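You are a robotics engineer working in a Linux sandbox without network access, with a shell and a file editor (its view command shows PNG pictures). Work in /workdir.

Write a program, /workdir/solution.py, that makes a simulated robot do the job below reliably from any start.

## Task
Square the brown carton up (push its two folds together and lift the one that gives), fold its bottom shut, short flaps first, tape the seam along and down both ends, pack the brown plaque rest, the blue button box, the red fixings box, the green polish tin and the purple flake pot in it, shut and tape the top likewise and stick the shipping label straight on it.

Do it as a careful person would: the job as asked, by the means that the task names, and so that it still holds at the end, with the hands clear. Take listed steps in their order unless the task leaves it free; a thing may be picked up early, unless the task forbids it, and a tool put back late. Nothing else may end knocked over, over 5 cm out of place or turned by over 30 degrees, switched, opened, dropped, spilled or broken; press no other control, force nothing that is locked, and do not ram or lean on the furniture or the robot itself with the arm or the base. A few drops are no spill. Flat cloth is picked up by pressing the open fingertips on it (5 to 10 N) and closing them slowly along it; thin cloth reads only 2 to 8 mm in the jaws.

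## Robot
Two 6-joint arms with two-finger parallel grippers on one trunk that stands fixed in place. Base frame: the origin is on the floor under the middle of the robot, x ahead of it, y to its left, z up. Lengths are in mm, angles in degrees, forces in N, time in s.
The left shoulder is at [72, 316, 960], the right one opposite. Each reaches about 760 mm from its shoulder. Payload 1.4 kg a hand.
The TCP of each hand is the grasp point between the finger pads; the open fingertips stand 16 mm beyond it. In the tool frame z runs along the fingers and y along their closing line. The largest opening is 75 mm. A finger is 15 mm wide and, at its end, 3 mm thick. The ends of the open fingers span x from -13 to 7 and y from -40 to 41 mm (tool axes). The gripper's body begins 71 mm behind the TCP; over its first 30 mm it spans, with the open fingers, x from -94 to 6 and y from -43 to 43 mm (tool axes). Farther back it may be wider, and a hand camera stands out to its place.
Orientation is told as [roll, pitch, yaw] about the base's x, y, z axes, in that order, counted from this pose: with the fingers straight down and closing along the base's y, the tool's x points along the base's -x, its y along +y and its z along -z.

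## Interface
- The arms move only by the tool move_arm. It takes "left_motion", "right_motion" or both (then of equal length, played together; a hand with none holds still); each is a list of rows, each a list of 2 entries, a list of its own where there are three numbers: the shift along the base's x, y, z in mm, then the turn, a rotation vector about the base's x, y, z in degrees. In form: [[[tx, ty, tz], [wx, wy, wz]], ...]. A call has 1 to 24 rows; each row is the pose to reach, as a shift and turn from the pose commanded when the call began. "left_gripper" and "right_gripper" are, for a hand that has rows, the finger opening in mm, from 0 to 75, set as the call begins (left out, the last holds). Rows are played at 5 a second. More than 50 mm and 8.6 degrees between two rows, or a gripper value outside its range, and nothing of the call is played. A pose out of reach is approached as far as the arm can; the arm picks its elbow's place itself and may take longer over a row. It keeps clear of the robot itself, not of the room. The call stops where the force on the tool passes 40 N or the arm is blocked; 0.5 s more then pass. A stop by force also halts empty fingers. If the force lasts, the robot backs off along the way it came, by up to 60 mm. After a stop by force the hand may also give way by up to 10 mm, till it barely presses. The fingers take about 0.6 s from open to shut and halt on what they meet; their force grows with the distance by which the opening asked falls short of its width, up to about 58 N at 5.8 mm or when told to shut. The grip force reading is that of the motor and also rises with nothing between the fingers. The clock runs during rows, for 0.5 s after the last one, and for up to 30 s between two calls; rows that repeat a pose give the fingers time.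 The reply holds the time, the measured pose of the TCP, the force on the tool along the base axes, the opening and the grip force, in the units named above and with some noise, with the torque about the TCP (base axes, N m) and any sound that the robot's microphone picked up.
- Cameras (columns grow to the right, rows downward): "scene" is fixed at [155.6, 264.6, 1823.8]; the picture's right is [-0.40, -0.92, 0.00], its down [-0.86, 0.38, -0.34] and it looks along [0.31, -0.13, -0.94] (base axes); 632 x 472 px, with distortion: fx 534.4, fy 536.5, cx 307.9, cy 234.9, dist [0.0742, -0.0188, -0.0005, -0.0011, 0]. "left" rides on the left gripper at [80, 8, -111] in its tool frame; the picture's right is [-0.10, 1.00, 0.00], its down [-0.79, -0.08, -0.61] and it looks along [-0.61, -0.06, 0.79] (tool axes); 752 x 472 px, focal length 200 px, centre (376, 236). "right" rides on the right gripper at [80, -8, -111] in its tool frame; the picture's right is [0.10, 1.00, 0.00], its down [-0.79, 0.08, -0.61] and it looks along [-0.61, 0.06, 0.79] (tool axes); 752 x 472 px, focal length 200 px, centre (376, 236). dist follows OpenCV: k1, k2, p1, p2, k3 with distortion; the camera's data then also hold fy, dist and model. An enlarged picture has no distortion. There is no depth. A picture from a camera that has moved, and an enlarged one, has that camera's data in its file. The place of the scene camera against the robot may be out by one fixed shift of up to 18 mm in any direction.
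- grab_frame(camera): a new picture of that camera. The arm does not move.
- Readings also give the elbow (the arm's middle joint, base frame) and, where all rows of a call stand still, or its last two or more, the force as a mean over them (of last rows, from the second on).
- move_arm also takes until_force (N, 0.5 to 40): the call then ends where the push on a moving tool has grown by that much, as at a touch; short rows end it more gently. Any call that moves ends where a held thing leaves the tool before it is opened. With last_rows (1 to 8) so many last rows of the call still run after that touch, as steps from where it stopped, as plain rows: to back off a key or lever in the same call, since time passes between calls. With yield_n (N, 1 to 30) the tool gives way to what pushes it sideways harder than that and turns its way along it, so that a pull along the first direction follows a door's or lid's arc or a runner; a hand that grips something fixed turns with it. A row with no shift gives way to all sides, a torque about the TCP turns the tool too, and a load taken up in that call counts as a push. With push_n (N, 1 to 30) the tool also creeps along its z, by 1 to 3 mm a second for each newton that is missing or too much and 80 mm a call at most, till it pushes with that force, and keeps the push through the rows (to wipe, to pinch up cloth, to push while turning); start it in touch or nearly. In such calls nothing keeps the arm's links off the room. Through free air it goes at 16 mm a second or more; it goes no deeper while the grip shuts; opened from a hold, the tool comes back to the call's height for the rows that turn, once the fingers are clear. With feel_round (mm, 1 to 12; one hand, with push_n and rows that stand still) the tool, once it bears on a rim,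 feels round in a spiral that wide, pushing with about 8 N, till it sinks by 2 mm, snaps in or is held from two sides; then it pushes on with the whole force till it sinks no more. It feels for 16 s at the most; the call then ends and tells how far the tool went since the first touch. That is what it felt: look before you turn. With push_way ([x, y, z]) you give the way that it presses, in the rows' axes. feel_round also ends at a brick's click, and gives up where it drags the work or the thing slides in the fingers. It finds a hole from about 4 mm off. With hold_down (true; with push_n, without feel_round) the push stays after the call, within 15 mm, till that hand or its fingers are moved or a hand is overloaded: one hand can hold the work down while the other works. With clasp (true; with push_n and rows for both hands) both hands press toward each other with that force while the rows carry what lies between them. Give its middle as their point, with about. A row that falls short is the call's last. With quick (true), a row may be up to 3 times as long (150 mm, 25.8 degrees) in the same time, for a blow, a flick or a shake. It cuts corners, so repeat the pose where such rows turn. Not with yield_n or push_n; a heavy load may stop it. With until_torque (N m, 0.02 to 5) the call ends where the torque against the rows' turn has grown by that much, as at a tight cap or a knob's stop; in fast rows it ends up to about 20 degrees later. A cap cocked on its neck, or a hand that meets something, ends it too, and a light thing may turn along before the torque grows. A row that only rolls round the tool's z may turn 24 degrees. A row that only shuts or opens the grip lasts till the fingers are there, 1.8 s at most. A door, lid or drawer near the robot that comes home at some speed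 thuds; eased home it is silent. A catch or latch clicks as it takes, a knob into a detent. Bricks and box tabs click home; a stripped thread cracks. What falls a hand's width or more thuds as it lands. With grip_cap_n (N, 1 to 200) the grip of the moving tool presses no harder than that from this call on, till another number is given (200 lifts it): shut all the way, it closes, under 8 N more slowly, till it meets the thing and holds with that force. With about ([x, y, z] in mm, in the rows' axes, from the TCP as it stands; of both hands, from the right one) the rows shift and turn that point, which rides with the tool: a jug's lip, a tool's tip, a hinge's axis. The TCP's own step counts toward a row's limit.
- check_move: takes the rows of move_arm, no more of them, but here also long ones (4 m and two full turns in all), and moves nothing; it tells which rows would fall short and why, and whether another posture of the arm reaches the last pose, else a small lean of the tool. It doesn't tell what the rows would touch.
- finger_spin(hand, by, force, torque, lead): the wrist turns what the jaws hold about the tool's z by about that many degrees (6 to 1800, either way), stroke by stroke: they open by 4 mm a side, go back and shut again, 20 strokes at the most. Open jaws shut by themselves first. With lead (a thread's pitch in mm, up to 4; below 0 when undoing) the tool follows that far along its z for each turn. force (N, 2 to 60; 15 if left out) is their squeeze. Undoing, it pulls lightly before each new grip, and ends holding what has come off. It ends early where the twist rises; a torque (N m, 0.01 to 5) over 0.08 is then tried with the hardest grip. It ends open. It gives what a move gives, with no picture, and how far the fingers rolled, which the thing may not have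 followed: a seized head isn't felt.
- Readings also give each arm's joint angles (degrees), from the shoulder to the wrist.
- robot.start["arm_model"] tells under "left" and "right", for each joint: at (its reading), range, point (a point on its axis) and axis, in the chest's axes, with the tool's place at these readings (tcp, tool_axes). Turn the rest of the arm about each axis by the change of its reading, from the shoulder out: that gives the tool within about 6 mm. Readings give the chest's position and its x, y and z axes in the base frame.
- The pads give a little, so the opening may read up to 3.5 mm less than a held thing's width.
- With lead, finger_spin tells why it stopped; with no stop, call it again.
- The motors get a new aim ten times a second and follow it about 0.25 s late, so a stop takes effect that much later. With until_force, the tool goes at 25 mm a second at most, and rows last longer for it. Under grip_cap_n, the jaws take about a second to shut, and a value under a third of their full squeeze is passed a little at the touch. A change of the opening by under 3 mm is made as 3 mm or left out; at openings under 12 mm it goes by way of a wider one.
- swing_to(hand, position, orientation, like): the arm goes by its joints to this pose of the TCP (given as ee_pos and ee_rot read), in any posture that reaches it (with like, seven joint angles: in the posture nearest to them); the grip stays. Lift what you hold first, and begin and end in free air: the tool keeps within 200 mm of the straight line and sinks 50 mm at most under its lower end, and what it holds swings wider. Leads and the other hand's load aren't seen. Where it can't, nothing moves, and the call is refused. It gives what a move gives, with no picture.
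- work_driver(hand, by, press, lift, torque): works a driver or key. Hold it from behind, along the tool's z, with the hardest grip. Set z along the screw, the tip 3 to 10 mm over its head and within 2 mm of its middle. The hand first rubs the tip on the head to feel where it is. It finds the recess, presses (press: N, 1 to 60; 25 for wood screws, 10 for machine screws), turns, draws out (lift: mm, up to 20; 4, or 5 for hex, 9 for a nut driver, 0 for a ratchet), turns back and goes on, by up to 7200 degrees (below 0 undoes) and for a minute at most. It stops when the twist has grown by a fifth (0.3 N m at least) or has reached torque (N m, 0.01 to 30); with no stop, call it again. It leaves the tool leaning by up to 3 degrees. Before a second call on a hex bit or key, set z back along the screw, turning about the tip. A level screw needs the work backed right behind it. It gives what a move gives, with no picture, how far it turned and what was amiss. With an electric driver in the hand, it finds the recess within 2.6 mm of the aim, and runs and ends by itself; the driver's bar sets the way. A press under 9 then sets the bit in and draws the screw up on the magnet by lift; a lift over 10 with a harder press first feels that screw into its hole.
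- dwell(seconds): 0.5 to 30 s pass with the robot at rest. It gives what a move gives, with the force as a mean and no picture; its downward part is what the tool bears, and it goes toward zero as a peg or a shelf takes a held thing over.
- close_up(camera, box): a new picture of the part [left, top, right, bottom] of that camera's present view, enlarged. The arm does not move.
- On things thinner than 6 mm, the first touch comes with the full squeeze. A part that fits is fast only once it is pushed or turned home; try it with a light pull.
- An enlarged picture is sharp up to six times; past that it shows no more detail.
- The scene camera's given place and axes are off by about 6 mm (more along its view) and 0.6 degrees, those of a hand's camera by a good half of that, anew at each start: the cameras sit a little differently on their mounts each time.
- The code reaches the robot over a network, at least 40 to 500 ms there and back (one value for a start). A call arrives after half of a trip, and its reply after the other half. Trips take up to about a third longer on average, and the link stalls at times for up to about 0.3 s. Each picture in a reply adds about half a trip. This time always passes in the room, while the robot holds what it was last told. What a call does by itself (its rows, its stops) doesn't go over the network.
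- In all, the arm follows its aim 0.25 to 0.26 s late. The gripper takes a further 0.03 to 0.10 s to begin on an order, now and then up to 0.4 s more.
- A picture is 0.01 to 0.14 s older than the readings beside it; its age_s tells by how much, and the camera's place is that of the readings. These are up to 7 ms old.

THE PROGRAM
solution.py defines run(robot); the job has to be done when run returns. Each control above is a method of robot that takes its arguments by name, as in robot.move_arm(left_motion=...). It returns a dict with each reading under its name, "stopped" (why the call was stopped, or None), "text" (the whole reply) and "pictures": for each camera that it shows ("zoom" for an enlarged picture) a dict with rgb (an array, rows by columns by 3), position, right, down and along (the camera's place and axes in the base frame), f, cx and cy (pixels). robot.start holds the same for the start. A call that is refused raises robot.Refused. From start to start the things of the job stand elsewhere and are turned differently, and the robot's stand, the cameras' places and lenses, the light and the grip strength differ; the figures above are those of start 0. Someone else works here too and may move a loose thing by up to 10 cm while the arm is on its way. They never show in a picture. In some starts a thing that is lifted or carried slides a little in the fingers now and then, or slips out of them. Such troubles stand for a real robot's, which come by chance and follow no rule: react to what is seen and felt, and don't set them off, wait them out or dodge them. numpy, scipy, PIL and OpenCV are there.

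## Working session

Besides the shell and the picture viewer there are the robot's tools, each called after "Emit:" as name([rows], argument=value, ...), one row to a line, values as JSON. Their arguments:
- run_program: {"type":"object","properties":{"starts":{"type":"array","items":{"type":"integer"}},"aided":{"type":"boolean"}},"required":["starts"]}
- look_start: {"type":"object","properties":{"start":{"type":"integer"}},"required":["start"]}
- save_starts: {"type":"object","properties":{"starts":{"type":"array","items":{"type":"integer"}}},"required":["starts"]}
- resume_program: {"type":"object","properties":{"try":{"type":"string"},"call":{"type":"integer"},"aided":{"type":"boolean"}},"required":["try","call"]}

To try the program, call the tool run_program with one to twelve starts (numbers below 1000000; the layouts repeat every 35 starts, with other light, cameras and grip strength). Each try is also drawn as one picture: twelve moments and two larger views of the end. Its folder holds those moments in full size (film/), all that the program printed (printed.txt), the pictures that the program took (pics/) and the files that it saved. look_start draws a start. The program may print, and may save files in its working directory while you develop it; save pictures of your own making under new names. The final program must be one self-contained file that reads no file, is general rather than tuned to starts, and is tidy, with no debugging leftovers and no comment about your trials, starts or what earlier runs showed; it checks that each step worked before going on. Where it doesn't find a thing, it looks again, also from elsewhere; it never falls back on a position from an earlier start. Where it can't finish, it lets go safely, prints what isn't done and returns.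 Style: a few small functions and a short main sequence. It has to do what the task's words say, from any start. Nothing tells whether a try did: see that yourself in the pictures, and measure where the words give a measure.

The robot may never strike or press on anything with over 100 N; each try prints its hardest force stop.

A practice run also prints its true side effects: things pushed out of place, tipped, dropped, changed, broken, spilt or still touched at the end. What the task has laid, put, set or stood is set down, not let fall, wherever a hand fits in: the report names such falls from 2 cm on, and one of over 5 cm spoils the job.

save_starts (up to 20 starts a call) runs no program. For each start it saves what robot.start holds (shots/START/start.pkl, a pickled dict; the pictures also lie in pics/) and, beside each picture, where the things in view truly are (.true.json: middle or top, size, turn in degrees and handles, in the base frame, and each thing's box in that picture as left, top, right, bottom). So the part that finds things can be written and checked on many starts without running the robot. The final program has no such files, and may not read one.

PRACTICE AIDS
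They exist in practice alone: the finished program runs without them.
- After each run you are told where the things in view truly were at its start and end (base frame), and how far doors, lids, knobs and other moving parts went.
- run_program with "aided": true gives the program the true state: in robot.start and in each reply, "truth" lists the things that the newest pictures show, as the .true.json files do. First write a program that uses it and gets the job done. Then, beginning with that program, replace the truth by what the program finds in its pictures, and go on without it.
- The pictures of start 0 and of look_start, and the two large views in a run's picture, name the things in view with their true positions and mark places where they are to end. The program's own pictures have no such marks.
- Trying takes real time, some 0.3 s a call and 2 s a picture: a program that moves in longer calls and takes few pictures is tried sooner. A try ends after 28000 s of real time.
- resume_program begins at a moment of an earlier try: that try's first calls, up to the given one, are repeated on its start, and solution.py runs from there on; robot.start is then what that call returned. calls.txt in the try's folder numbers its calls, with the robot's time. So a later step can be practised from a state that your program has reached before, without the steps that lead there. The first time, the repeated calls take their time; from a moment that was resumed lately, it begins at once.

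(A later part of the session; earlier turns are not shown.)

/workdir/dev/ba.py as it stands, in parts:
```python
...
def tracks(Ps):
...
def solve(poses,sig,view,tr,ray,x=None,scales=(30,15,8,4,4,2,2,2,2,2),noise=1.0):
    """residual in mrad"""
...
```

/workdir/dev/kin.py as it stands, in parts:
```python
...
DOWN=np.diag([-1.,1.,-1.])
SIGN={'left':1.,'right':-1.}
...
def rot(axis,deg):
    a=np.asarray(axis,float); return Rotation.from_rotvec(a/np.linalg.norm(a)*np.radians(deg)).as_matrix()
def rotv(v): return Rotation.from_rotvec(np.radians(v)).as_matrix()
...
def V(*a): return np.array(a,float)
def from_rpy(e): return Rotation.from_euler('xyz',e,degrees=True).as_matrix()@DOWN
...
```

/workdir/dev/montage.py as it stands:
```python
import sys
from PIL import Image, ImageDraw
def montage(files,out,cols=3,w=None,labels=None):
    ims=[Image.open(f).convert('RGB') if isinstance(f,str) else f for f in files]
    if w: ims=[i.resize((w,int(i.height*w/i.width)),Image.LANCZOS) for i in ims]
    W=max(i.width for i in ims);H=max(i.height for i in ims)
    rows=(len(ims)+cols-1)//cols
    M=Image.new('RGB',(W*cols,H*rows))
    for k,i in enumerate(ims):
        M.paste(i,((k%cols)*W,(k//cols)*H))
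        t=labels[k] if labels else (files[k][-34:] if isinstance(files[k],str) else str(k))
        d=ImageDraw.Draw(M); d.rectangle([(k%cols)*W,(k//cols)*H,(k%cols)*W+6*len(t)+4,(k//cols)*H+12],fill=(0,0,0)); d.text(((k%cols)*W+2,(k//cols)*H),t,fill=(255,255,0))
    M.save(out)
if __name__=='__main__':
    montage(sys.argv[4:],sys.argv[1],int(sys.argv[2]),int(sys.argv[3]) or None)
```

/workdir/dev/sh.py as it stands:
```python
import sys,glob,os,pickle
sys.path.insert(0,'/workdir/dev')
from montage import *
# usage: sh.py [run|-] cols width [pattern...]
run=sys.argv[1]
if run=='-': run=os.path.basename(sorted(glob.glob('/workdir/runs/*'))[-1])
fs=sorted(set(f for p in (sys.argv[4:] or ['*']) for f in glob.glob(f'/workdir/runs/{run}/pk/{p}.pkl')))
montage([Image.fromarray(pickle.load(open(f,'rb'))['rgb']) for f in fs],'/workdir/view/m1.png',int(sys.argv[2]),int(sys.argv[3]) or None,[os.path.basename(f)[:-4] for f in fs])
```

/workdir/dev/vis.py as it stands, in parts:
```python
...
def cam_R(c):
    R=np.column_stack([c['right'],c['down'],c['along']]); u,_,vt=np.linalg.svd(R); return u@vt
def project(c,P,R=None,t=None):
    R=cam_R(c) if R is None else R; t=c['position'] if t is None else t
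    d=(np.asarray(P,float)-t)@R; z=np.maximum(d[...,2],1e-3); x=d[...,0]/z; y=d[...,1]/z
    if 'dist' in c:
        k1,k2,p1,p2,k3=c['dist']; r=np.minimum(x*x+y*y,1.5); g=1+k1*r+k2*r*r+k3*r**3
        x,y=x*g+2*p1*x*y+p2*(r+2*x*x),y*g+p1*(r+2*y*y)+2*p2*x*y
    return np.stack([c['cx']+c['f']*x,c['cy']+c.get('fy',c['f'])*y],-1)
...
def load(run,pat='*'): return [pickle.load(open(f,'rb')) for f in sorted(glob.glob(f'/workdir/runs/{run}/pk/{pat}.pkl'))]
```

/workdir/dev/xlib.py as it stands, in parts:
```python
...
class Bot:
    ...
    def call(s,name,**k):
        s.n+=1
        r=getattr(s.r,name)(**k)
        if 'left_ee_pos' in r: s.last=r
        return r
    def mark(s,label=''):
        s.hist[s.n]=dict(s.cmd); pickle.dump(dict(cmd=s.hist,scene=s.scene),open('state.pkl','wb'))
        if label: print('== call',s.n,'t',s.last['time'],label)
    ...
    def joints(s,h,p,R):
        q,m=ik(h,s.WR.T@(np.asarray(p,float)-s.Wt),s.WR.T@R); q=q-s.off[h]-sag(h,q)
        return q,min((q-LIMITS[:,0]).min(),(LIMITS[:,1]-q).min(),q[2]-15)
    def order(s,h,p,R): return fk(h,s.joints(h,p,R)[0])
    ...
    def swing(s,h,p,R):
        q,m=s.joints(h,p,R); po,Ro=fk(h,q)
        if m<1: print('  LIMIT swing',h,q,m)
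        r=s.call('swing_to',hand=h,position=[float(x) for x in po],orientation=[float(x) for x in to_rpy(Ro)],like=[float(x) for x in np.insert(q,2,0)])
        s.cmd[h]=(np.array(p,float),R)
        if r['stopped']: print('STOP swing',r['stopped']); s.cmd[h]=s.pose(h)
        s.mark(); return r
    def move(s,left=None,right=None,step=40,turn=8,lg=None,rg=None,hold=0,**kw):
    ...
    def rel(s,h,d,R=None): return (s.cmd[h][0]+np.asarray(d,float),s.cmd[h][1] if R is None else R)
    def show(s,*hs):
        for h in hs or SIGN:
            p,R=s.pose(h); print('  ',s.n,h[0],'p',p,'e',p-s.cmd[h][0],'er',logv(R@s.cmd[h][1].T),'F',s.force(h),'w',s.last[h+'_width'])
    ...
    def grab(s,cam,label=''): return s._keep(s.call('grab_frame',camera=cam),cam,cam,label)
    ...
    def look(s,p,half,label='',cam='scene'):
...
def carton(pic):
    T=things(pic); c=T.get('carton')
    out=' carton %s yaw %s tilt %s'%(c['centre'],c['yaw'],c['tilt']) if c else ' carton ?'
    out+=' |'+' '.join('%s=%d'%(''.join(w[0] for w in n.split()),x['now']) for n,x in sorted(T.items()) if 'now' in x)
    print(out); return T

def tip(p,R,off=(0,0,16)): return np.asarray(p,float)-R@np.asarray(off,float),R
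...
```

View /workdir/view/m1.png

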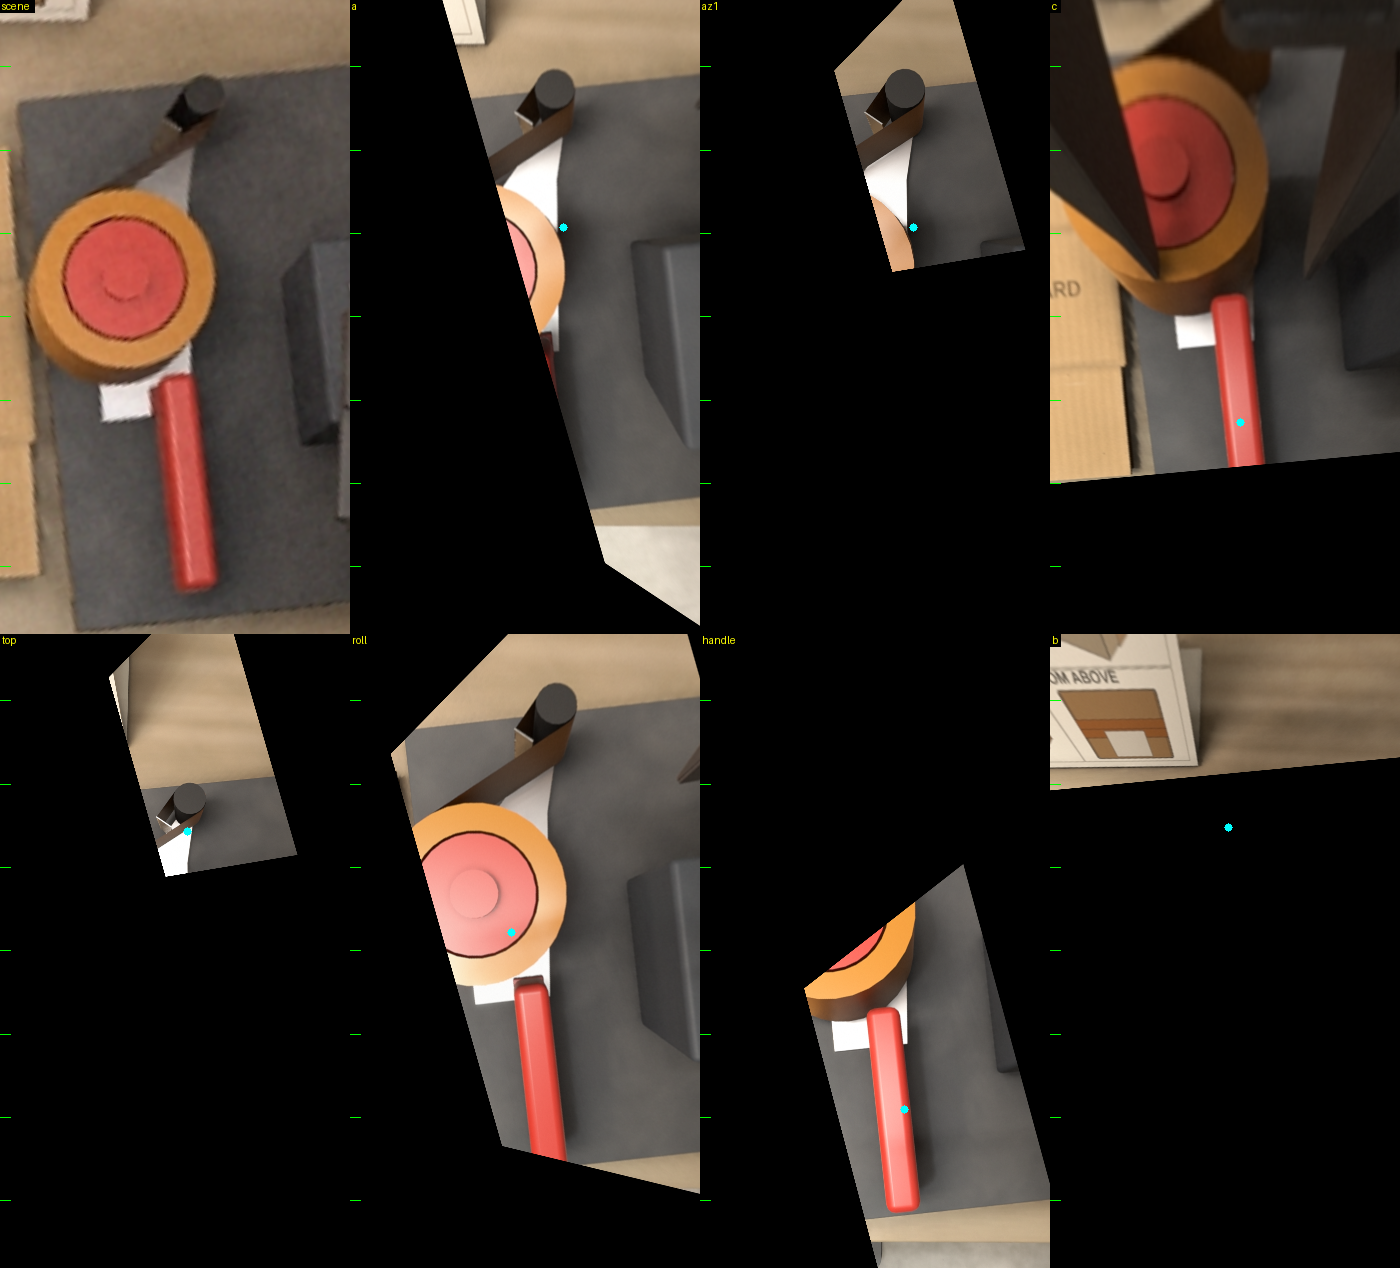

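```bash
cd /workdir && cat > solution.py <<'E'
import sys; sys.path.insert(0,'/workdir/dev')
from xlib import *
def run(robot):
    b=Bot(robot,7); b.grab('scene')
    g=V(440,-259,784); Rg=rot(Z,6); G=lambda *p: g+Rg@V(*p)
    def cam_at(h,c,R):
        r=b.swing(h,c-R@V(80,8*SIGN[h],-111),R); print(r['text']); print(b.call('dwell',seconds=.5)['right_joint angles'])
    cam_at('right',G(-60,-20,170),DOWN); b.grab('right','c0')
    cam_at('right',G(90,-30,130),rot(Y,-30)@DOWN); b.grab('right','b0'); b.look(G(90,-30,100),200,'sb'); print(b.call('dwell',seconds=3)['right_joint angles']); b.grab('right','b1')
    cam_at('right',G(-60,-20,170),DOWN); b.grab('right','c1'); print(b.call('dwell',seconds=3)['right_joint angles']); b.grab('right','c2')
E
```

```text
(no output)
```

Emit:
run_program(starts=[7], aided=true)

```text
start 7: the program ran to its end; ended at 15 s after 15 calls; force stops 0; side effects: none; picture: runs/013_start7/film.png
truly, at the start (base frame, mm): brown plaque rest middle [417.0, 362.0, 767.0], turned 134.0 degrees; brown carton inside top [372.0, 93.0, 828.0], turned -86.0 degrees; blue button box middle [620.0, 497.0, 769.0], turned 134.0 degrees; red fixings box middle [500.0, 499.0, 770.0], turned 134.0 degrees; green polish tin middle [498.0, 385.0, 766.0], turned 134.0 degrees; purple flake pot middle [571.0, 421.0, 774.0], turned 134.0 degrees; shipping label middle [414.0, -420.0, 830.0], turned -84.0 degrees; label feeder middle [440.0, -417.0, 792.0], turned -84.0 degrees; packing board middle [451.0, -343.0, 747.0], turned -84.0 degrees; red tape gun middle [440.0, -259.0, 784.0], turned 6.0 degrees; brown carton left bottom flap middle [324.0, 125.0, 749.0], turned to 0.0 degrees (shut 90.0, open 0.0); brown carton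 right bottom flap middle [343.0, -114.0, 745.0], turned to -0.0 degrees (shut 90.0, open 0.0); brown carton front bottom flap middle [323.0, 90.0, 742.0], turned to 0.0 degrees (shut 90.0, open 0.0); brown carton left wall middle [414.0, 132.0, 749.0], turned to 2.0 degrees (shut 90.0, open 0.0); brown carton back bottom flap middle [336.0, -80.0, 752.0], turned to 0.0 degrees (shut 90.0, open 0.0); brown carton right wall middle [432.0, -108.0, 745.0], turned to 2.0 degrees (shut 90.0, open 0.0)
truly, at the end (base frame, mm): brown plaque rest middle [417.0, 362.0, 767.0], turned 134.0 degrees; brown carton inside top [372.0, 93.0, 828.0], turned -86.0 degrees; blue button box middle [620.0, 497.0, 769.0], turned 134.0 degrees; red fixings box middle [500.0, 499.0, 770.0], turned 134.0 degrees; green polish tin middle [498.0, 385.0, 766.0], turned 134.0 degrees; purple flake pot middle [571.0, 421.0, 774.0], turned 134.0 degrees; shipping label middle [414.0, -420.0, 830.0], turned -84.0 degrees; red tape gun middle [424.0, -257.0, 784.0], turned 8.0 degrees; packing board middle [451.0, -343.0, 747.0], turned -84.0 degrees; label feeder middle [440.0, -417.0, 792.0], turned -84.0 degrees; brown carton right wall middle [432.0, -108.0, 745.0], turned to 2.0 degrees (shut 90.0, open 0.0); brown carton right bottom flap middle [343.0, -114.0, 745.0], turned to -0.0 degrees (shut 90.0, open 0.0); brown carton back wall middle [430.0, -72.0, 752.0], turned to 178.0 degrees (shut 90.0, open 0.0); brown carton back top flap middle [523.0, -65.0, 752.0], turned to 0.0 degrees (shut 90.0, open 0.0); brown carton back bottom flap middle [336.0, -80.0, 752.0], turned to 0.0 degrees (shut 90.0, open 0.0); brown carton left bottom flap middle [324.0, 125.0, 749.0], turned to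 0.0 degrees (shut 90.0, open 0.0)
truly, parts that move: brown carton left bottom flap turns from 90 (shut) to 0 (open) degrees: 0 at the start, 0 to 0 on the way, 0 at the end; brown carton right bottom flap turns from 90 (shut) to 0 (open) degrees: -0 at the start, -0 to -0 on the way, -0 at the end; brown carton front bottom flap turns from 90 (shut) to 0 (open) degrees: 0 at the start, 0 to 0 on the way, 0 at the end; brown carton left wall turns from 90 (shut) to 0 (open) degrees: 2 at the start, 2 to 2 on the way, 2 at the end; brown carton back bottom flap turns from 90 (shut) to 0 (open) degrees: 0 at the start, 0 to 0 on the way, 0 at the end; brown carton right wall turns from 90 (shut) to 0 (open) degrees: 2 at the start, 2 to 2 on the way, 2 at the end; brown carton back wall turns from 90 (shut) to 0 (open) degrees: 178 at the start, 178 to 178 on the way, 178 at the end; brown carton back top flap turns from 90 (shut) to 0 (open) degrees: 0 at the start, 0 to 0 on the way, 0 at the end
```

```bash
cd /workdir && ./L | grep -v '^left' ; python3 dev/sh.py - 3 500 '*_c*' '*b*'
```

```text
/workdir/runs/013_start7
time: 1.4
right_ee_pos: [458.4, -281.5, 845.9]
right_ee_rot: [0.6, 3.8, 2.4]
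right_wrist_force: [-4.2, -0.7, -0.4]
right_moment: [0.01, 0.03, 0.0]
right_width: 75.0
right_grip_force: 0.1
right_joint angles: [2.4, 47.0, 0.0, 69.9, 66.9, 89.4, 0.0]
right_elbow: [273.0, -290.9, 1139.9]
chest position: [0.1, -0.0, 960.0]
chest axes: [[1.0, 0.0001, 0.0], [-0.0001, 1.0, 0.0], [0.0, 0.0, 1.0]]
[2.4, 47.2, 0.0, 69.4, 66.9, 89.4, 0.6]
  LIMIT swing right [ 2.5 76.  13.6 63.6 90.5  0.7] -1.4429001833834505
time: 3.9
right_ee_pos: [645.2, -274.8, 850.5]
right_ee_rot: [0.1, -25.9, 2.0]
right_wrist_force: [-1.3, -0.2, 0.2]
right_moment: [0.02, 0.08, 0.07]
right_width: 75.0
right_grip_force: 0.0
right_joint angles: [2.5, 74.5, 0.0, 16.4, 63.2, 90.1, 0.4]
right_elbow: [334.0, -288.0, 1030.1]
chest position: [0.1, -0.0, 960.0]
chest axes: [[1.0, 0.0, 0.0], [0.0, 1.0, 0.0], [0.0, 0.0, 1.0]]
[2.5, 74.7, 0.0, 15.3, 62.9, 90.1, 0.4]
[2.5, 74.8, 0.0, 15.7, 62.9, 90.1, 0.4]
time: 10.2
right_ee_pos: [491.1, -276.4, 849.7]
right_ee_rot: [1.7, -4.2, 0.4]
right_wrist_force: [5.4, -1.5, 15.7]
right_moment: [0.52, -0.13, -0.15]
right_width: 75.0
right_grip_force: 0.0
right_joint angles: [2.3, 46.1, 0.0, 69.1, 60.4, 88.4, 2.0]
right_elbow: [269.9, -291.1, 1143.0]
chest position: [0.0, 0.1, 960.0]
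chest axes: [[1.0, -0.0001, 0.0001], [0.0001, 1.0, -0.0001], [-0.0001, 0.0001, 1.0]]
[2.1, 46.0, 0.0, 69.2, 62.1, 87.8, 2.0]
[2.4, 47.1, 0.0, 69.8, 65.9, 88.6, 1.4]
08:46:12
```

View /workdir/view/m1.png

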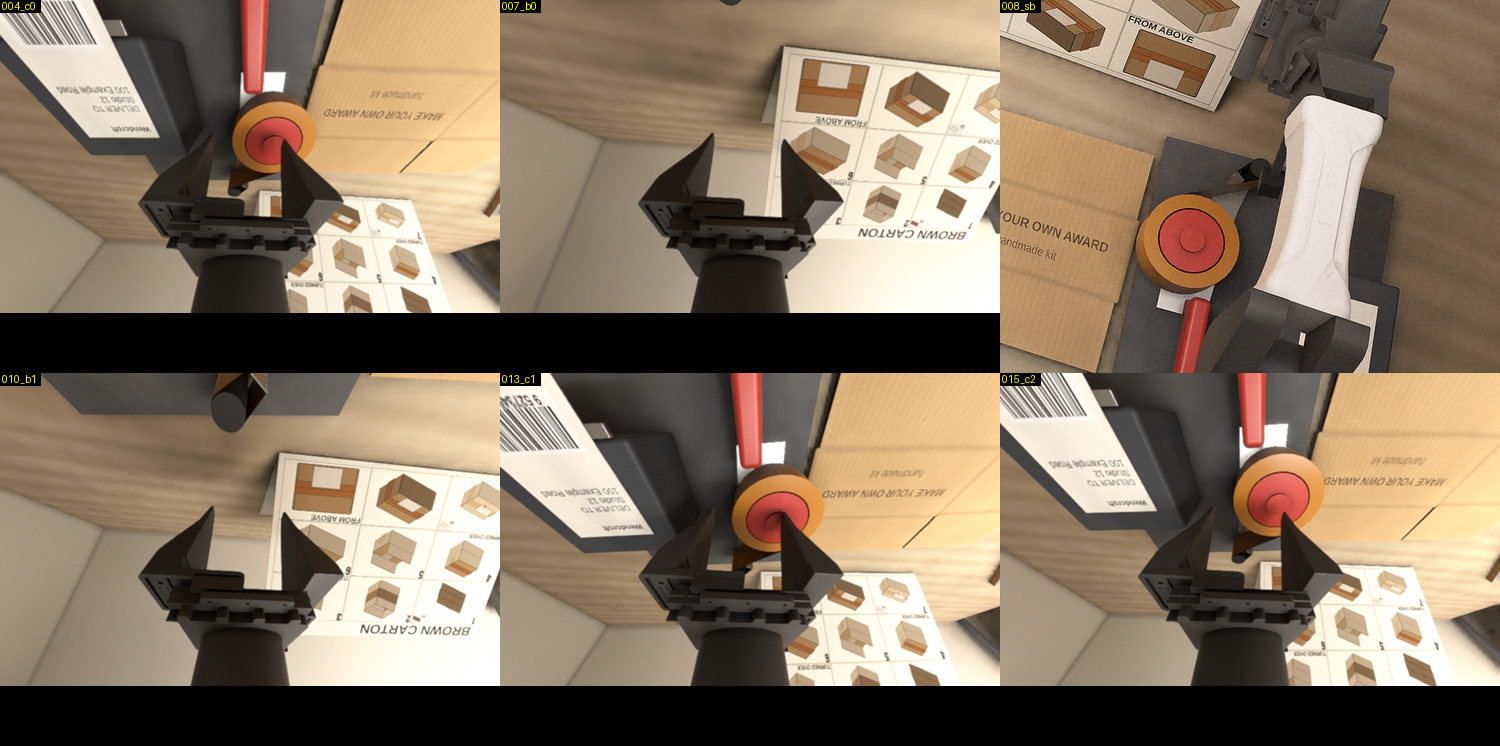

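```bash
cd /workdir && ls runs/013_start7/film; cat runs/013_start7/calls.txt; python3 dev/montage.py view/m1.png 4 400 runs/013_start7/film/*.png
```

```text
00_0s.png
01_0s.png
02_0s.png
03_0s.png
04_0s.png
05_5s.png
06_5s.png
07_10s.png
08_10s.png
09_10s.png
10_15s.png
11_15s.png
1 0.1 s grab_frame
2 1.4 s swing_to
3 2.4 s dwell
4 2.5 s grab_frame
5 3.9 s swing_to
6 4.9 s dwell
7 5.0 s grab_frame
8 5.1 s close_up
9 8.7 s dwell
10 8.8 s grab_frame
11 10.2 s swing_to
12 11.2 s dwell
13 11.3 s grab_frame
14 14.9 s dwell
15 14.9 s grab_frame
```

View /workdir/view/m1.png

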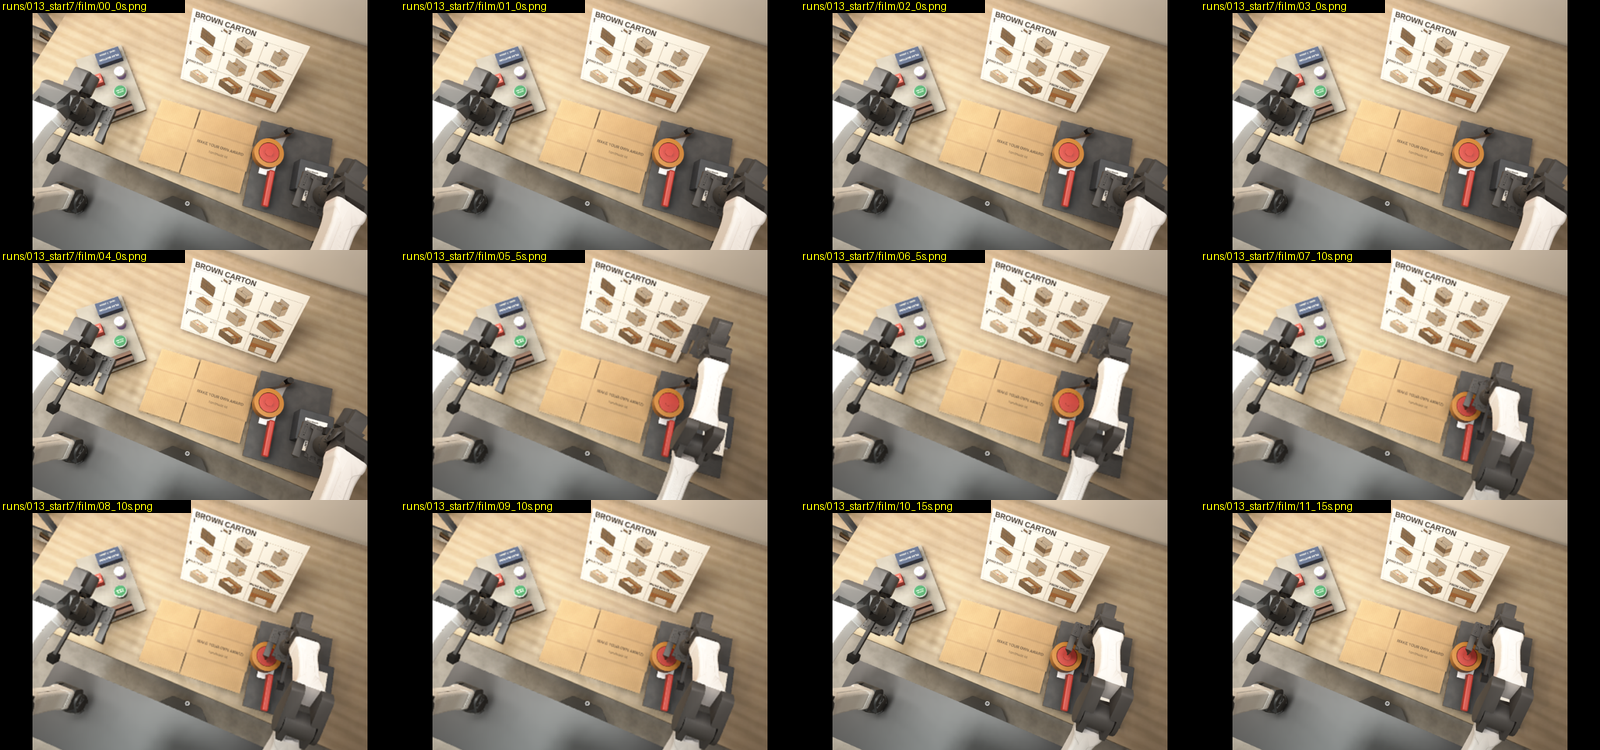

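```bash
cd /workdir && cat runs/005_start7/solution.py; cat > dev/t2.py <<'E'
from ba import *
from scipy.optimize import least_squares
cal=pickle.load(open('dev/cal_7.pkl','rb')); WR=rot(Z,cal['yaw']); Wt=cal['t']; x=cal['x']
Ps=load('005_start7')
def calib(p,dq=0):
    h=p['cam']; y=x[:12] if h=='left' else x[12:24]; q=six(p['read'][h+'_joint angles']); return fk(h,q+sag(h,q)+y[:6]+dq),y
for p in Ps:
    R=cam_R(p); h=p['cam']
    if h=='scene': t=p['position']+x[24:27]; R=rotv(x[27:30])@R
    else:
        (p1,R1),y=calib(p); p0,R0=np.array(p['read'][h+'_ee_pos']),from_rpy(p['read'][h+'_ee_rot']); dR=R1@rotv(y[6:9])@R0.T; t=p1+R1@y[9:12]+dR@(p['position']-p0); R=dR@R
    t=WR@t+Wt; R=WR@R; p.update(position=t,right=R[:,0],down=R[:,1],along=R[:,2])
n0=len(Ps)
Q=[p for r in sys.argv[1:] for p in load(r) if p['cam']=='right' and p['f']<250]
Ps+=Q
view,tr,ray=tracks(Ps); T=np.array([p['position'] for p in Ps]); R=np.array([cam_R(p) for p in Ps])
d=np.einsum('nij,nj->ni',R[view],ray); Pm=np.eye(3)-d[:,:,None]*d[:,None,:]; o=view<n0; nt=tr.max()+1
A=np.zeros((nt,3,3)); b=np.zeros((nt,3)); np.add.at(A,tr[o],Pm[o]); np.add.at(b,tr[o],np.einsum('nij,nj->ni',Pm,T[view])[o]); ok=np.linalg.eigvalsh(A)[:,0]>.02; P=np.linalg.solve(A+1e-9*np.eye(3),b[...,None])[...,0]
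for i in range(n0,len(Ps)):
    p=Ps[i]; m=(view==i)&ok[tr]; (pa,Ra),_=calib(p); pa=WR@pa+Wt; Ra=WR@Ra
    def res(dq):
        (pb,Rb),_=calib(p,dq); pb=WR@pb+Wt; dR=WR@Rb@Ra.T; v=(P[tr[m]]-(pb+dR@(T[i]-pa)))@(dR@R[i]); return ((v/np.linalg.norm(v,axis=1,keepdims=True)-ray[m])*1000).ravel()
    s=least_squares(res,np.zeros(6),loss='soft_l1',f_scale=3); print(p['label'],m.sum(),six(p['read']['right_joint angles']),'dq',s.x,'med %.1f'%np.median(abs(s.fun)),'dp',WR@calib(p,s.x)[0][0]+Wt-pa)
E
python3 dev/t2.py 012_start7 013_start7
```

```text
import sys; sys.path.insert(0,'/workdir/dev')
from xlib import *
def run(robot):
    b=Bot(robot); t0=time.time(); print('begin',t0)
    park={h:fk(h,V(-70,-20,100,70,90,0)) for h in SIGN}
    for h in SIGN: b.swing(h,*park[h])
    b.grab('scene')
    for p in ([450,0,750],[500,400,750],[450,-380,750]): b.look(p,230)
    rng=np.random.default_rng(1)
    for h in SIGN:
        n=0
        while n<24:
            p=V(rng.uniform(280,500),SIGN[h]*rng.uniform(-50,420),rng.uniform(900,1010))
            R=rotv([rng.uniform(-45,45),rng.uniform(-35,35),0])@rot(Z,rng.uniform(-120,120))@DOWN
            q,m=ik(h,p,R)
            cam=p+R@V(80,0,-111); al=R@V(-.61,0,.79)
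            if m<6 or al[2]>-.6 or cam[2]<930 or cam[0]<230: continue
            hit=cam+al*(745-cam[2])/al[2]
            if not(330<hit[0]<600 and abs(hit[1])<450): continue
            try: b.swing(h,p,R)
            except robot.Refused as e: print(e); continue
            b.call('dwell',seconds=0.5)
            b.show(h); b.grab(h); n+=1
        b.swing(h,*park[h])
    print('end',time.time(),time.time()-t0)
a 43 [-13.5  59.3  43.4  80.7  89.6  64.5] dq [-0.  -2.6  4.1 -2.5 -0.7 -0.5] med 1.5 dp [-2.3  2.2  3.5]
b 200 [ 2.6 74.5 16.8 62.6 90.3  1.1] dq [ 0.2 -2.9 -3.2 -3.2  0.  -0. ] med 1.1 dp [25.9  3.4 55.2]
c 224 [ 2.4 46.8 69.9 65.3 89.5  1.2] dq [ 0.2 -3.2 11.3 -4.   0.1  0.1] med 0.8 dp [-38.7  -0.6 -20.4]
c0 253 [ 2.4 47.2 69.4 66.9 89.4  0.6] dq [ 0.2 -0.3  0.7 -0.4  0.1  0. ] med 0.8 dp [-1.3  1.3 -0.8]
b0 249 [ 2.5 74.7 15.3 62.9 90.1  0.4] dq [ 0.3 -1.3 -1.7 -1.8  0.9  0.6] med 1.8 dp [14.   2.1 26. ]
b1 276 [ 2.5 74.8 15.7 62.9 90.1  0.4] dq [ 0.1  1.  -2.1  0.6  0.   0.2] med 1.5 dp [1.9 1.2 0.9]
c1 241 [ 2.1 46.  69.2 62.1 87.8  2. ] dq [-0.1 -1.1  8.1 -1.4 -0.1  0.1] med 0.8 dp [-35.4  -1.5 -23.3]
c2 250 [ 2.4 47.1 69.8 65.9 88.6  1.4] dq [-0.1 -0.5  0.8 -0.5 -0.   0.2] med 0.8 dp [-1.  -0.4  0.2]
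```

```bash
cd /workdir && sed -i 's/q\[2\]-15)/q[2]-40)/' dev/xlib.py && cat > dev/t1.py <<'E'
from vis import *
from montage import *
P={p['label'] or 'scene':p for r in ('012_start7','013_start7') for p in load(r)}
g=V(440,-259,784); Rg=rot(Z,6)
out=[]
for k,z,x,y,res in (('az3',811,(100,170),(-75,-5),.125),('az3',758,(100,170),(-75,-5),.125),('c0',799,(-100,40),(-70,70),.25)):
    c=P[k]; xs=np.arange(x[0],x[1],res); ys=np.arange(y[1],y[0],-res)
    W=np.stack(np.broadcast_arrays(xs[None,:],ys[:,None],z-784),-1)@Rg.T+g
    uv=project(c,W,t=c['position']+(V(-2.3,2.2,3.5) if k[0]=='a' else 0)).astype(np.float32)-.5
    o=cv2.remap(c['rgb'],uv[...,0],uv[...,1],cv2.INTER_LINEAR)
    for a in range(0,560,int(10/res)): cv2.line(o,(a,0),(a,8),(0,255,0)); cv2.line(o,(0,a),(8,a),(0,255,0))
    out.append(Image.fromarray(o))
montage(out,'view/m1.png',3,None)
E
python3 dev/t1.py
```

```text
(no output)
```

View /workdir/view/m1.png

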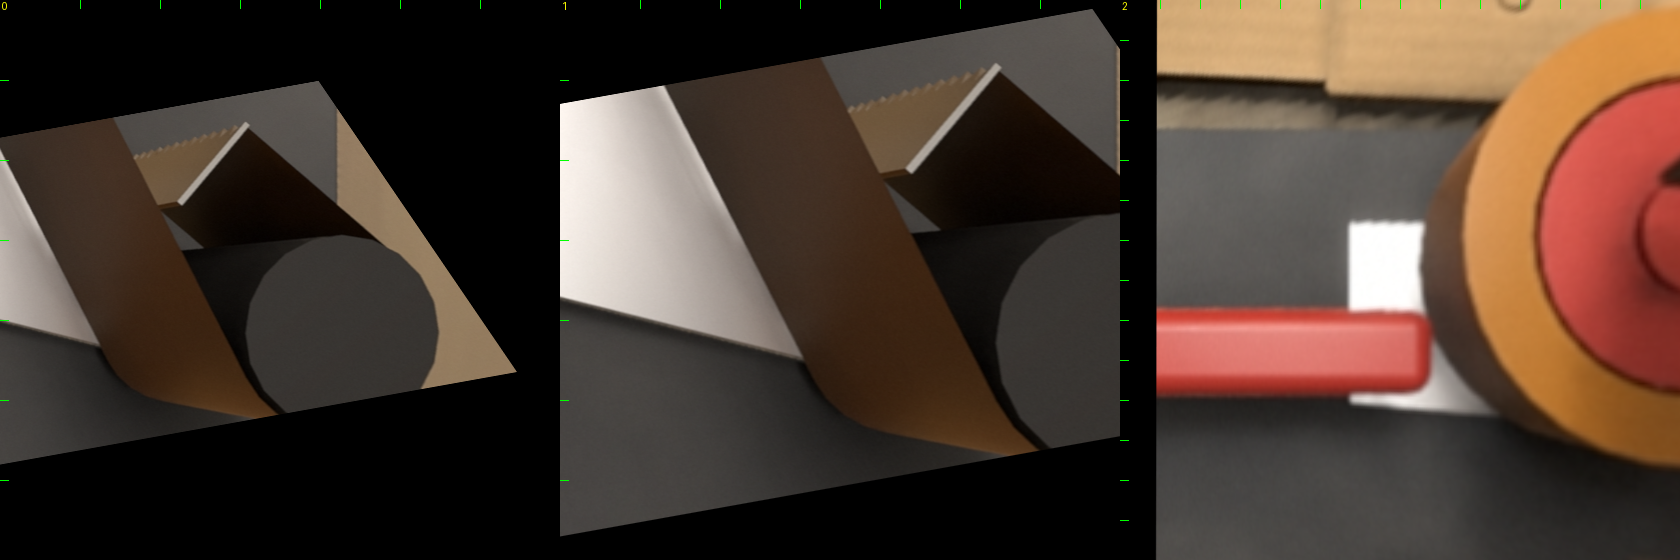

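```bash
cd /workdir && cat > solution.py <<'E'
import sys; sys.path.insert(0,'/workdir/dev')
from xlib import *
cs=lambda a:(np.cos(np.radians(a)),np.sin(np.radians(a)))
def run(robot):
    b=Bot(robot,29); b.grab('scene')
    c=V(428,80,740); Rc=rot(Z,5); ex,ey=Rc[:,0],Rc[:,1]
    see=lambda l='': carton(b.look(c-ey*10+Z*70,200,l))
    A=c+120*ey; D=c-120*ey+3*Z; C=D-170*ey
    RL=Rc@rot(X,-35)@DOWN; RR=Rc@rot(X,30)@DOWN; O=(0,-20,16)
    b.move(left=tip(A+15*ey+Z*80,RL),right=tip(C-15*ey+Z*100,RR,O),lg=0,rg=40)
    b.move(left=tip(A+15*ey+Z*3,RL),right=tip(C-12*ey+Z*0,RR,O),step=20); b.show()
    b.move(left=tip(A-8*ey+Z*3,RL),right=tip(C+16*ey+Z*2,RR,O),step=5); b.show(); see()
    u=lambda a: -ey*cs(a)[0]+Z*cs(a)[1]
    arc=lambda a,r: tip(D+r*u(a),RR,O)
    for a0,a1 in ((0,10),(10,25),(25,40),(40,85)):
        b.move(right=[arc(a,153) for a in np.linspace(a0,a1,7)[1:]]); b.show(); see()
    b.mark('square')
    RL=Rc@rot(X,-50)@DOWN
    b.move(left=tip(A+Z*12,RL))
    b.move(left=b.rel('left',-130*ey),right=b.rel('right',-130*ey),step=15); c=c-130*ey; A=c+120*ey; D=c-120*ey+3*Z
    b.move(right=[arc(a,153) for a in np.linspace(85,110,5)[1:]]); b.show(); T=see(); b.mark('110')
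    def vee(a,press):
        R=Rc@rot(X,(180-a)/2)@DOWN; return tip(D+170*u(a)+3*Z-press*Z,R,(0,0,16-20/np.tan(np.radians(a/2))))
    b.move(right=vee(110,10),step=5); b.show(); see()
    b.move(left=[b.rel('left',60*ey+25*Z),b.rel('left',200*ey+120*Z),b.rel('left',260*ey+200*Z,DOWN)]); b.show('right'); see()
    for a0,a1 in ((110,135),(135,158),(158,110)):
        b.move(right=[vee(a,10 if a1>a0 else 0) for a in np.linspace(a0,a1,9)[1:]]); b.show('right'); see()
    b.move(right=[vee(a,0) for a in np.linspace(110,80,5)[1:]]+[vee(75,-60)]); T=see(); b.mark('over')
    for n,t in T.items(): print(n,t)
E
```

```text
(no output)
```

Emit:
run_program(starts=[29], aided=true)

```text
start 29: the program ran to its end; ended at 38 s after 29 calls; force stops 0; side effects: none; picture: runs/014_start29/film.png
truly, at the start (base frame, mm): brown carton middle [428.0, 80.0, 742.0], turned -85.0 degrees; brown plaque rest middle [417.0, 469.0, 767.0], turned 58.0 degrees; brown carton inside top [383.0, 76.0, 828.0], turned -85.0 degrees; blue button box middle [598.0, 305.0, 769.0], turned 58.0 degrees; red fixings box middle [570.0, 422.0, 770.0], turned 58.0 degrees; green polish tin middle [460.0, 396.0, 766.0], turned 58.0 degrees; purple flake pot middle [512.0, 334.0, 774.0], turned 58.0 degrees; shipping label middle [463.0, -480.0, 830.0], turned -92.0 degrees; label feeder middle [489.0, -481.0, 792.0], turned -92.0 degrees; packing board middle [510.0, -410.0, 747.0], turned -92.0 degrees; red tape gun middle [511.0, -325.0, 784.0], turned -2.0 degrees; brown carton right bottom flap middle [357.0, -133.0, 745.0], turned to -0.0 degrees (shut 90.0, open 0.0); brown carton back bottom flap middle [350.0, -98.0, 752.0], turned to 0.0 degrees (shut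 90.0, open 0.0); brown carton right wall middle [447.0, -125.0, 745.0], turned to 2.0 degrees (shut 90.0, open 0.0); brown carton back wall middle [444.0, -89.0, 752.0], turned to 178.0 degrees (shut 90.0, open 0.0); order board middle [522.0, 392.0, 747.0], turned 58.0 degrees
truly, at the end (base frame, mm): brown carton middle [429.0, 68.0, 742.0], turned -85.0 degrees; brown plaque rest middle [417.0, 469.0, 767.0], turned 58.0 degrees; brown carton inside top [385.0, 64.0, 828.0], turned -85.0 degrees; blue button box middle [598.0, 305.0, 769.0], turned 58.0 degrees; red fixings box middle [570.0, 422.0, 770.0], turned 58.0 degrees; green polish tin middle [460.0, 396.0, 766.0], turned 58.0 degrees; purple flake pot middle [512.0, 334.0, 774.0], turned 58.0 degrees; shipping label middle [463.0, -480.0, 830.0], turned -92.0 degrees; red tape gun middle [508.0, -321.0, 784.0], turned -5.0 degrees; brown carton right wall middle [448.0, -136.0, 745.0], turned to 2.0 degrees (shut 90.0, open 0.0); brown carton back wall middle [445.0, -101.0, 752.0], turned to 178.0 degrees (shut 90.0, open 0.0); brown carton right bottom flap middle [359.0, -145.0, 745.0], turned to 0.0 degrees (shut 90.0, open 0.0); brown carton right top flap middle [538.0, -128.0, 745.0], turned to 0.0 degrees (shut 90.0, open 0.0); order board middle [522.0, 392.0, 747.0], turned 58.0 degrees; brown carton back bottom flap middle [352.0, -110.0, 752.0], turned to 0.0 degrees (shut 90.0, open 0.0); brown carton back top flap middle [538.0, -92.0, 752.0], turned to 0.0 degrees (shut 90.0, open 0.0)
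truly, parts that move: brown carton right bottom flap turns from 90 (shut) to 0 (open) degrees: -0 at the start, -0 to -0 on the way, 0 at the end; brown carton back bottom flap turns from 90 (shut) to 0 (open) degrees: 0 at the start, 0 to 0 on the way, 0 at the end; brown carton right wall turns from 90 (shut) to 0 (open) degrees: 2 at the start, 2 to 2 on the way, 2 at the end; brown carton back wall turns from 90 (shut) to 0 (open) degrees: 178 at the start, 178 to 178 on the way, 178 at the end; brown carton left wall turns from 90 (shut) to 0 (open) degrees: 2 at the start, 2 to 2 on the way, 2 at the end; brown carton left top flap turns from 90 (shut) to 0 (open) degrees: 0 at the start, 0 to 0 on the way, 0 at the end; brown carton left bottom flap turns from 90 (shut) to 0 (open) degrees: 0 at the start, 0 to 0 on the way, 0 at the end; brown carton back top flap turns from 90 (shut) to 0 (open) degrees: 0 at the start, 0 to 0 on the way, 0 at the end
```

```bash
cd /workdir && ./L | cut -c1-330; python3 dev/sh.py - 4 400
```

```text
/workdir/runs/014_start29
   3 l p [412.2 226.3 756.9] e [-3.2  2.7  0.8] er [ 0.8  0.5 -0.4] F [-0.4 -0.2  1. ] w 0.0
   3 r p [ 452.1 -205.   780.2] e [-1.4  6.6 13.3] er [2.3 0.6 0.8] F [-4.8  2.8 13. ] w 39.2
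   4 l p [415.4 205.1 754.5] e [-2.1  4.4 -1.6] er [ 1.4  0.3 -0.8] F [-1.3  4.2  0.8] w 0.0
   4 r p [ 452.7 -187.4  771.3] e [ 1.6 -3.7  2.4] er [ 0.1 -0.3  0.4] F [ 4.5 -3.6  6.4] w 40.0
 carton [428.0, 80.0, 746.0] yaw -85.0 tilt 2 |bbf=0 btf=0 bw=178 lbf=0 ltf=0 lw=2 rbf=0 rw=2
   6 l p [416.2 203.4 754.6] e [-1.3  2.7 -1.5] er [ 1.3  0.2 -0.6] F [ 0.5  0.5 -0.4] w 0.0
   6 r p [ 450.6 -181.4  790. ] e [-0.2 -1.  -3.5] er [-0.2 -0.1  0.5] F [ 2.4  0.  -1.9] w 40.0
 carton [428.0, 78.0, 746.0] yaw -85.0 tilt 2 |bbf=0 btf=0 bw=178 lbf=0 ltf=0 lw=2 rbf=0 rw=2
   8 l p [416.2 203.4 754.6] e [-1.3  2.7 -1.5] er [ 1.3  0.2 -0.6] F [1.  0.8 0.1] w 0.0
   8 r p [ 450.  -170.5  827.4] e [ 0.3 -2.1 -4.1] er [-0.2 -0.   0.6] F [ 0.7 -1.2 -2.1] w 40.0
 carton [428.0, 78.0, 746.0] yaw -85.0 tilt 2 |bbf=0 btf=0 bw=178 lbf=0 ltf=0 lw=2 rbf=0 rw=2
   10 l p [416.2 203.4 754.6] e [-1.3  2.7 -1.5] er [ 1.3  0.2 -0.6] F [ 1.4  0.6 -0.2] w 0.0
   10 r p [ 448.9 -149.1  861.8] e [ 1.1 -2.1 -3.4] er [-0.1  0.1  0.5] F [ 3.6  0.5 -0.9] w 40.0
 carton [428.0, 78.0, 746.0] yaw -85.0 tilt 2 |bbf=0 bw=178 ftf=0 lbf=0 ltf=0 lw=2 rbf=0 rw=2
   12 l p [416.5 203.1 754.7] e [-0.9  2.4 -1.4] er [ 1.2  0.1 -0.6] F [ 0.3  0.4 -0.2] w 0.0
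   12 r p [438.2 -44.3 920.1] e [-0.6 -0.8  0.8] er [ 0.9 -0.5  1.1] F [-4.5 -1.5 -1.4] w 40.0
 carton [428.0, 77.0, 746.0] yaw -85.0 tilt 2 |bbf=0 bw=178 fbf=0 ftf=0 lbf=0 ltf=0 lw=2 rw=2
== call 13 t 16.2 square
   16 l p [425.8  83.4 764. ] e [-2.   1.2  1.7] er [-0.4 -0.1 -0.4] F [-2.   1.2  2.2] w 0.0
   16 r p [ 441.6 -107.2  909.8] e [-2.8  0.4 -0.8] er [-0.3  0.2  1. ] F [2.2 0.1 0.8] w 40.0
 carton [429.0, 68.0, 742.0] yaw -85.0 tilt 0 |bbf=0 bw=178 fbf=0 ftf=0 lbf=0 ltf=0 lw=2 rw=2
== call 17 t 21.8 110
   18 l p [425.8  83.4 764. ] e [-2.   1.2  1.7] er [-0.4 -0.1 -0.4] F [-2.  -0.3  2. ] w 0.0
   18 r p [ 444. -113.  899.] e [-0.9 -0.8  1.6] er [-1.1  0.4 -0.3] F [-0.1  0.7  0.5] w 40.0
 carton [429.0, 68.0, 742.0] yaw -85.0 tilt 0 |bbf=0 bw=178 fbf=0 ftf=0 lbf=0 ltf=0 lw=2 rw=2
   20 r p [ 444.1 -112.4  899.4] e [-0.7 -0.1  2. ] er [-0.8  0.3 -0.1] F [-1.  -0.8  1.6] w 40.0
 carton [429.0, 68.0, 742.0] yaw -85.0 tilt 0 |bbf=0 btf=0 bw=178 fbf=0 rbf=0 rw=2
   22 r p [436.2 -51.3 866.3] e [-3.4  1.   3. ] er [0.5 0.2 0.8] F [-4.2 -1.7 -0.9] w 40.0
 carton [429.0, 68.0, 742.0] yaw -85.0 tilt 0 |bbf=0 btf=0 bw=178 fbf=0 ftf=0 lw=2 rbf=0 rw=2
   24 r p [436.4 -12.3 813.5] e [0.1 2.1 1.9] er [ 0.6 -0.3  0.4] F [-2.9 -1.4  0.2] w 40.0
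 carton [429.0, 68.0, 742.0] yaw -85.0 tilt 0 |bbf=0 btf=0 bw=178 fbf=0 ftf=0 lbf=0 lw=2 rw=2
   26 r p [ 447.1 -113.3  903.7] e [ 2.2 -1.1 -3.7] er [-1.3  0.  -1. ] F [ 3.5  1.  -0.2] w 40.0
 carton [429.0, 68.0, 742.0] yaw -85.0 tilt 0 |bbf=0 btf=0 bw=178 fbf=0 rbf=0 rw=2
  LIMIT right (array([ -3.8,  46.9,  57.2,  88.1,  38.6, -15.7]), np.float64(-0.14400806825723578))
 carton [429.0, 68.0, 742.0] yaw -85.0 tilt 0 |bbf=0 btf=0 bw=178 rbf=0 rw=2
== call 29 t 37.8 over
carton {'name': 'brown carton', 'centre': [429.0, 68.0, 742.0], 'size': [240.0, 101.0, 4.0], 'yaw': -85.0, 'tilt': 0, 'foot_top_z': [740.0, 743.0]}
brown plaque rest {'name': 'brown plaque rest', 'centre': [417.0, 469.0, 767.0], 'size': [130.0, 42.0, 24.0], 'yaw': 58.0, 'tilt': 0, 'foot_top_z': [755.0, 779.0]}
inside {'name': 'brown carton inside', 'top': [385.0, 64.0, 828.0], 'size': [228.0, 158.0], 'yaw': -85.0}
blue button box {'name': 'blue button box', 'centre': [598.0, 305.0, 769.0], 'size': [100.0, 56.0, 28.0], 'yaw': 58.0, 'tilt': 0, 'foot_top_z': [755.0, 783.0]}
red fixings box {'name': 'red fixings box', 'centre': [570.0, 422.0, 770.0], 'size': [62.0, 42.0, 30.0], 'yaw': 58.0, 'tilt': 0, 'foot_top_z': [755.0, 785.0]}
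green polish tin {'name': 'green polish tin', 'centre': [460.0, 396.0, 766.0], 'size': [54.0, 54.0, 22.0], 'yaw': 58.0, 'tilt': 0, 'foot_top_z': [755.0, 777.0]}
purple flake pot {'name': 'purple flake pot', 'centre': [512.0, 334.0, 774.0], 'size': [44.0, 44.0, 38.0], 'yaw': 58.0, 'tilt': 0, 'foot_top_z': [755.0, 793.0]}
shipping label {'name': 'shipping label', 'centre': [463.0, -480.0, 830.0], 'size': [76.0, 114.0, 0.0], 'yaw': -92.0, 'tilt': 0, 'foot_top_z': [829.0, 831.0]}
red tape gun {'name': 'red tape gun', 'centre': [508.0, -321.0, 784.0], 'size': [307.0, 125.0, 58.0], 'yaw': -5.0, 'tilt': 0, 'foot_top_z': [755.0, 813.0], 'handles': [[414.0, -330.0, 784.0]]}
right wall {'name': 'brown carton right wall', 'centre': [448.0, -136.0, 745.0], 'moves': 'turns', 'axis': [-1.0, -0.09, 0.0], 'pivot': [440.0, -52.0, 743.0], 'now': 2.0, 'shut_open': [90.0, 0.0]}
back wall {'name': 'brown carton back wall', 'centre': [445.0, -101.0, 752.0], 'moves': 'turns', 'axis': [-1.0, -0.09, 0.0], 'pivot': [456.0, -221.0, 750.0], 'now': 178.0, 'shut_open': [90.0, 0.0]}
right bottom flap {'name': 'brown carton right bottom flap', 'centre': [359.0, -145.0, 745.0], 'handles': [[322.0, -121.0, 744.0]], 'moves': 'turns', 'axis': [-0.09, 0.99, -0.03], 'pivot': [402.0, -141.0, 745.0], 'now': 0.0, 'shut_open': [90.0, 0.0]}
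order board {'name': 'order board', 'centre': [522.0, 392.0, 747.0], 'size': [200.0, 320.0, 15.0], 'yaw': 58.0, 'tilt': 0, 'foot_top_z': [740.0, 755.0]}
back bottom flap {'name': 'brown carton back bottom flap', 'centre': [352.0, -110.0, 752.0], 'handles': [[321.0, -152.0, 752.0]], 'moves': 'turns', 'axis': [0.09, -1.0, 0.0], 'pivot': [395.0, -106.0, 752.0], 'now': 0.0, 'shut_open': [90.0, 0.0]}
back top flap {'name': 'brown carton back top flap', 'centre': [538.0, -92.0, 752.0], 'handles': [[573.0, -89.0, 752.0]], 'moves': 'turns', 'axis': [-0.09, 1.0, 0.0], 'pivot': [495.0, -96.0, 752.0], 'now': 0.0, 'shut_open': [90.0, 0.0]}
packing board {'name': 'packing board', 'centre': [510.0, -410.0, 747.0], 'size': [280.0, 340.0, 15.0], 'yaw': -92.0, 'tilt': 0, 'foot_top_z': [740.0, 755.0]}
08:49:24
```

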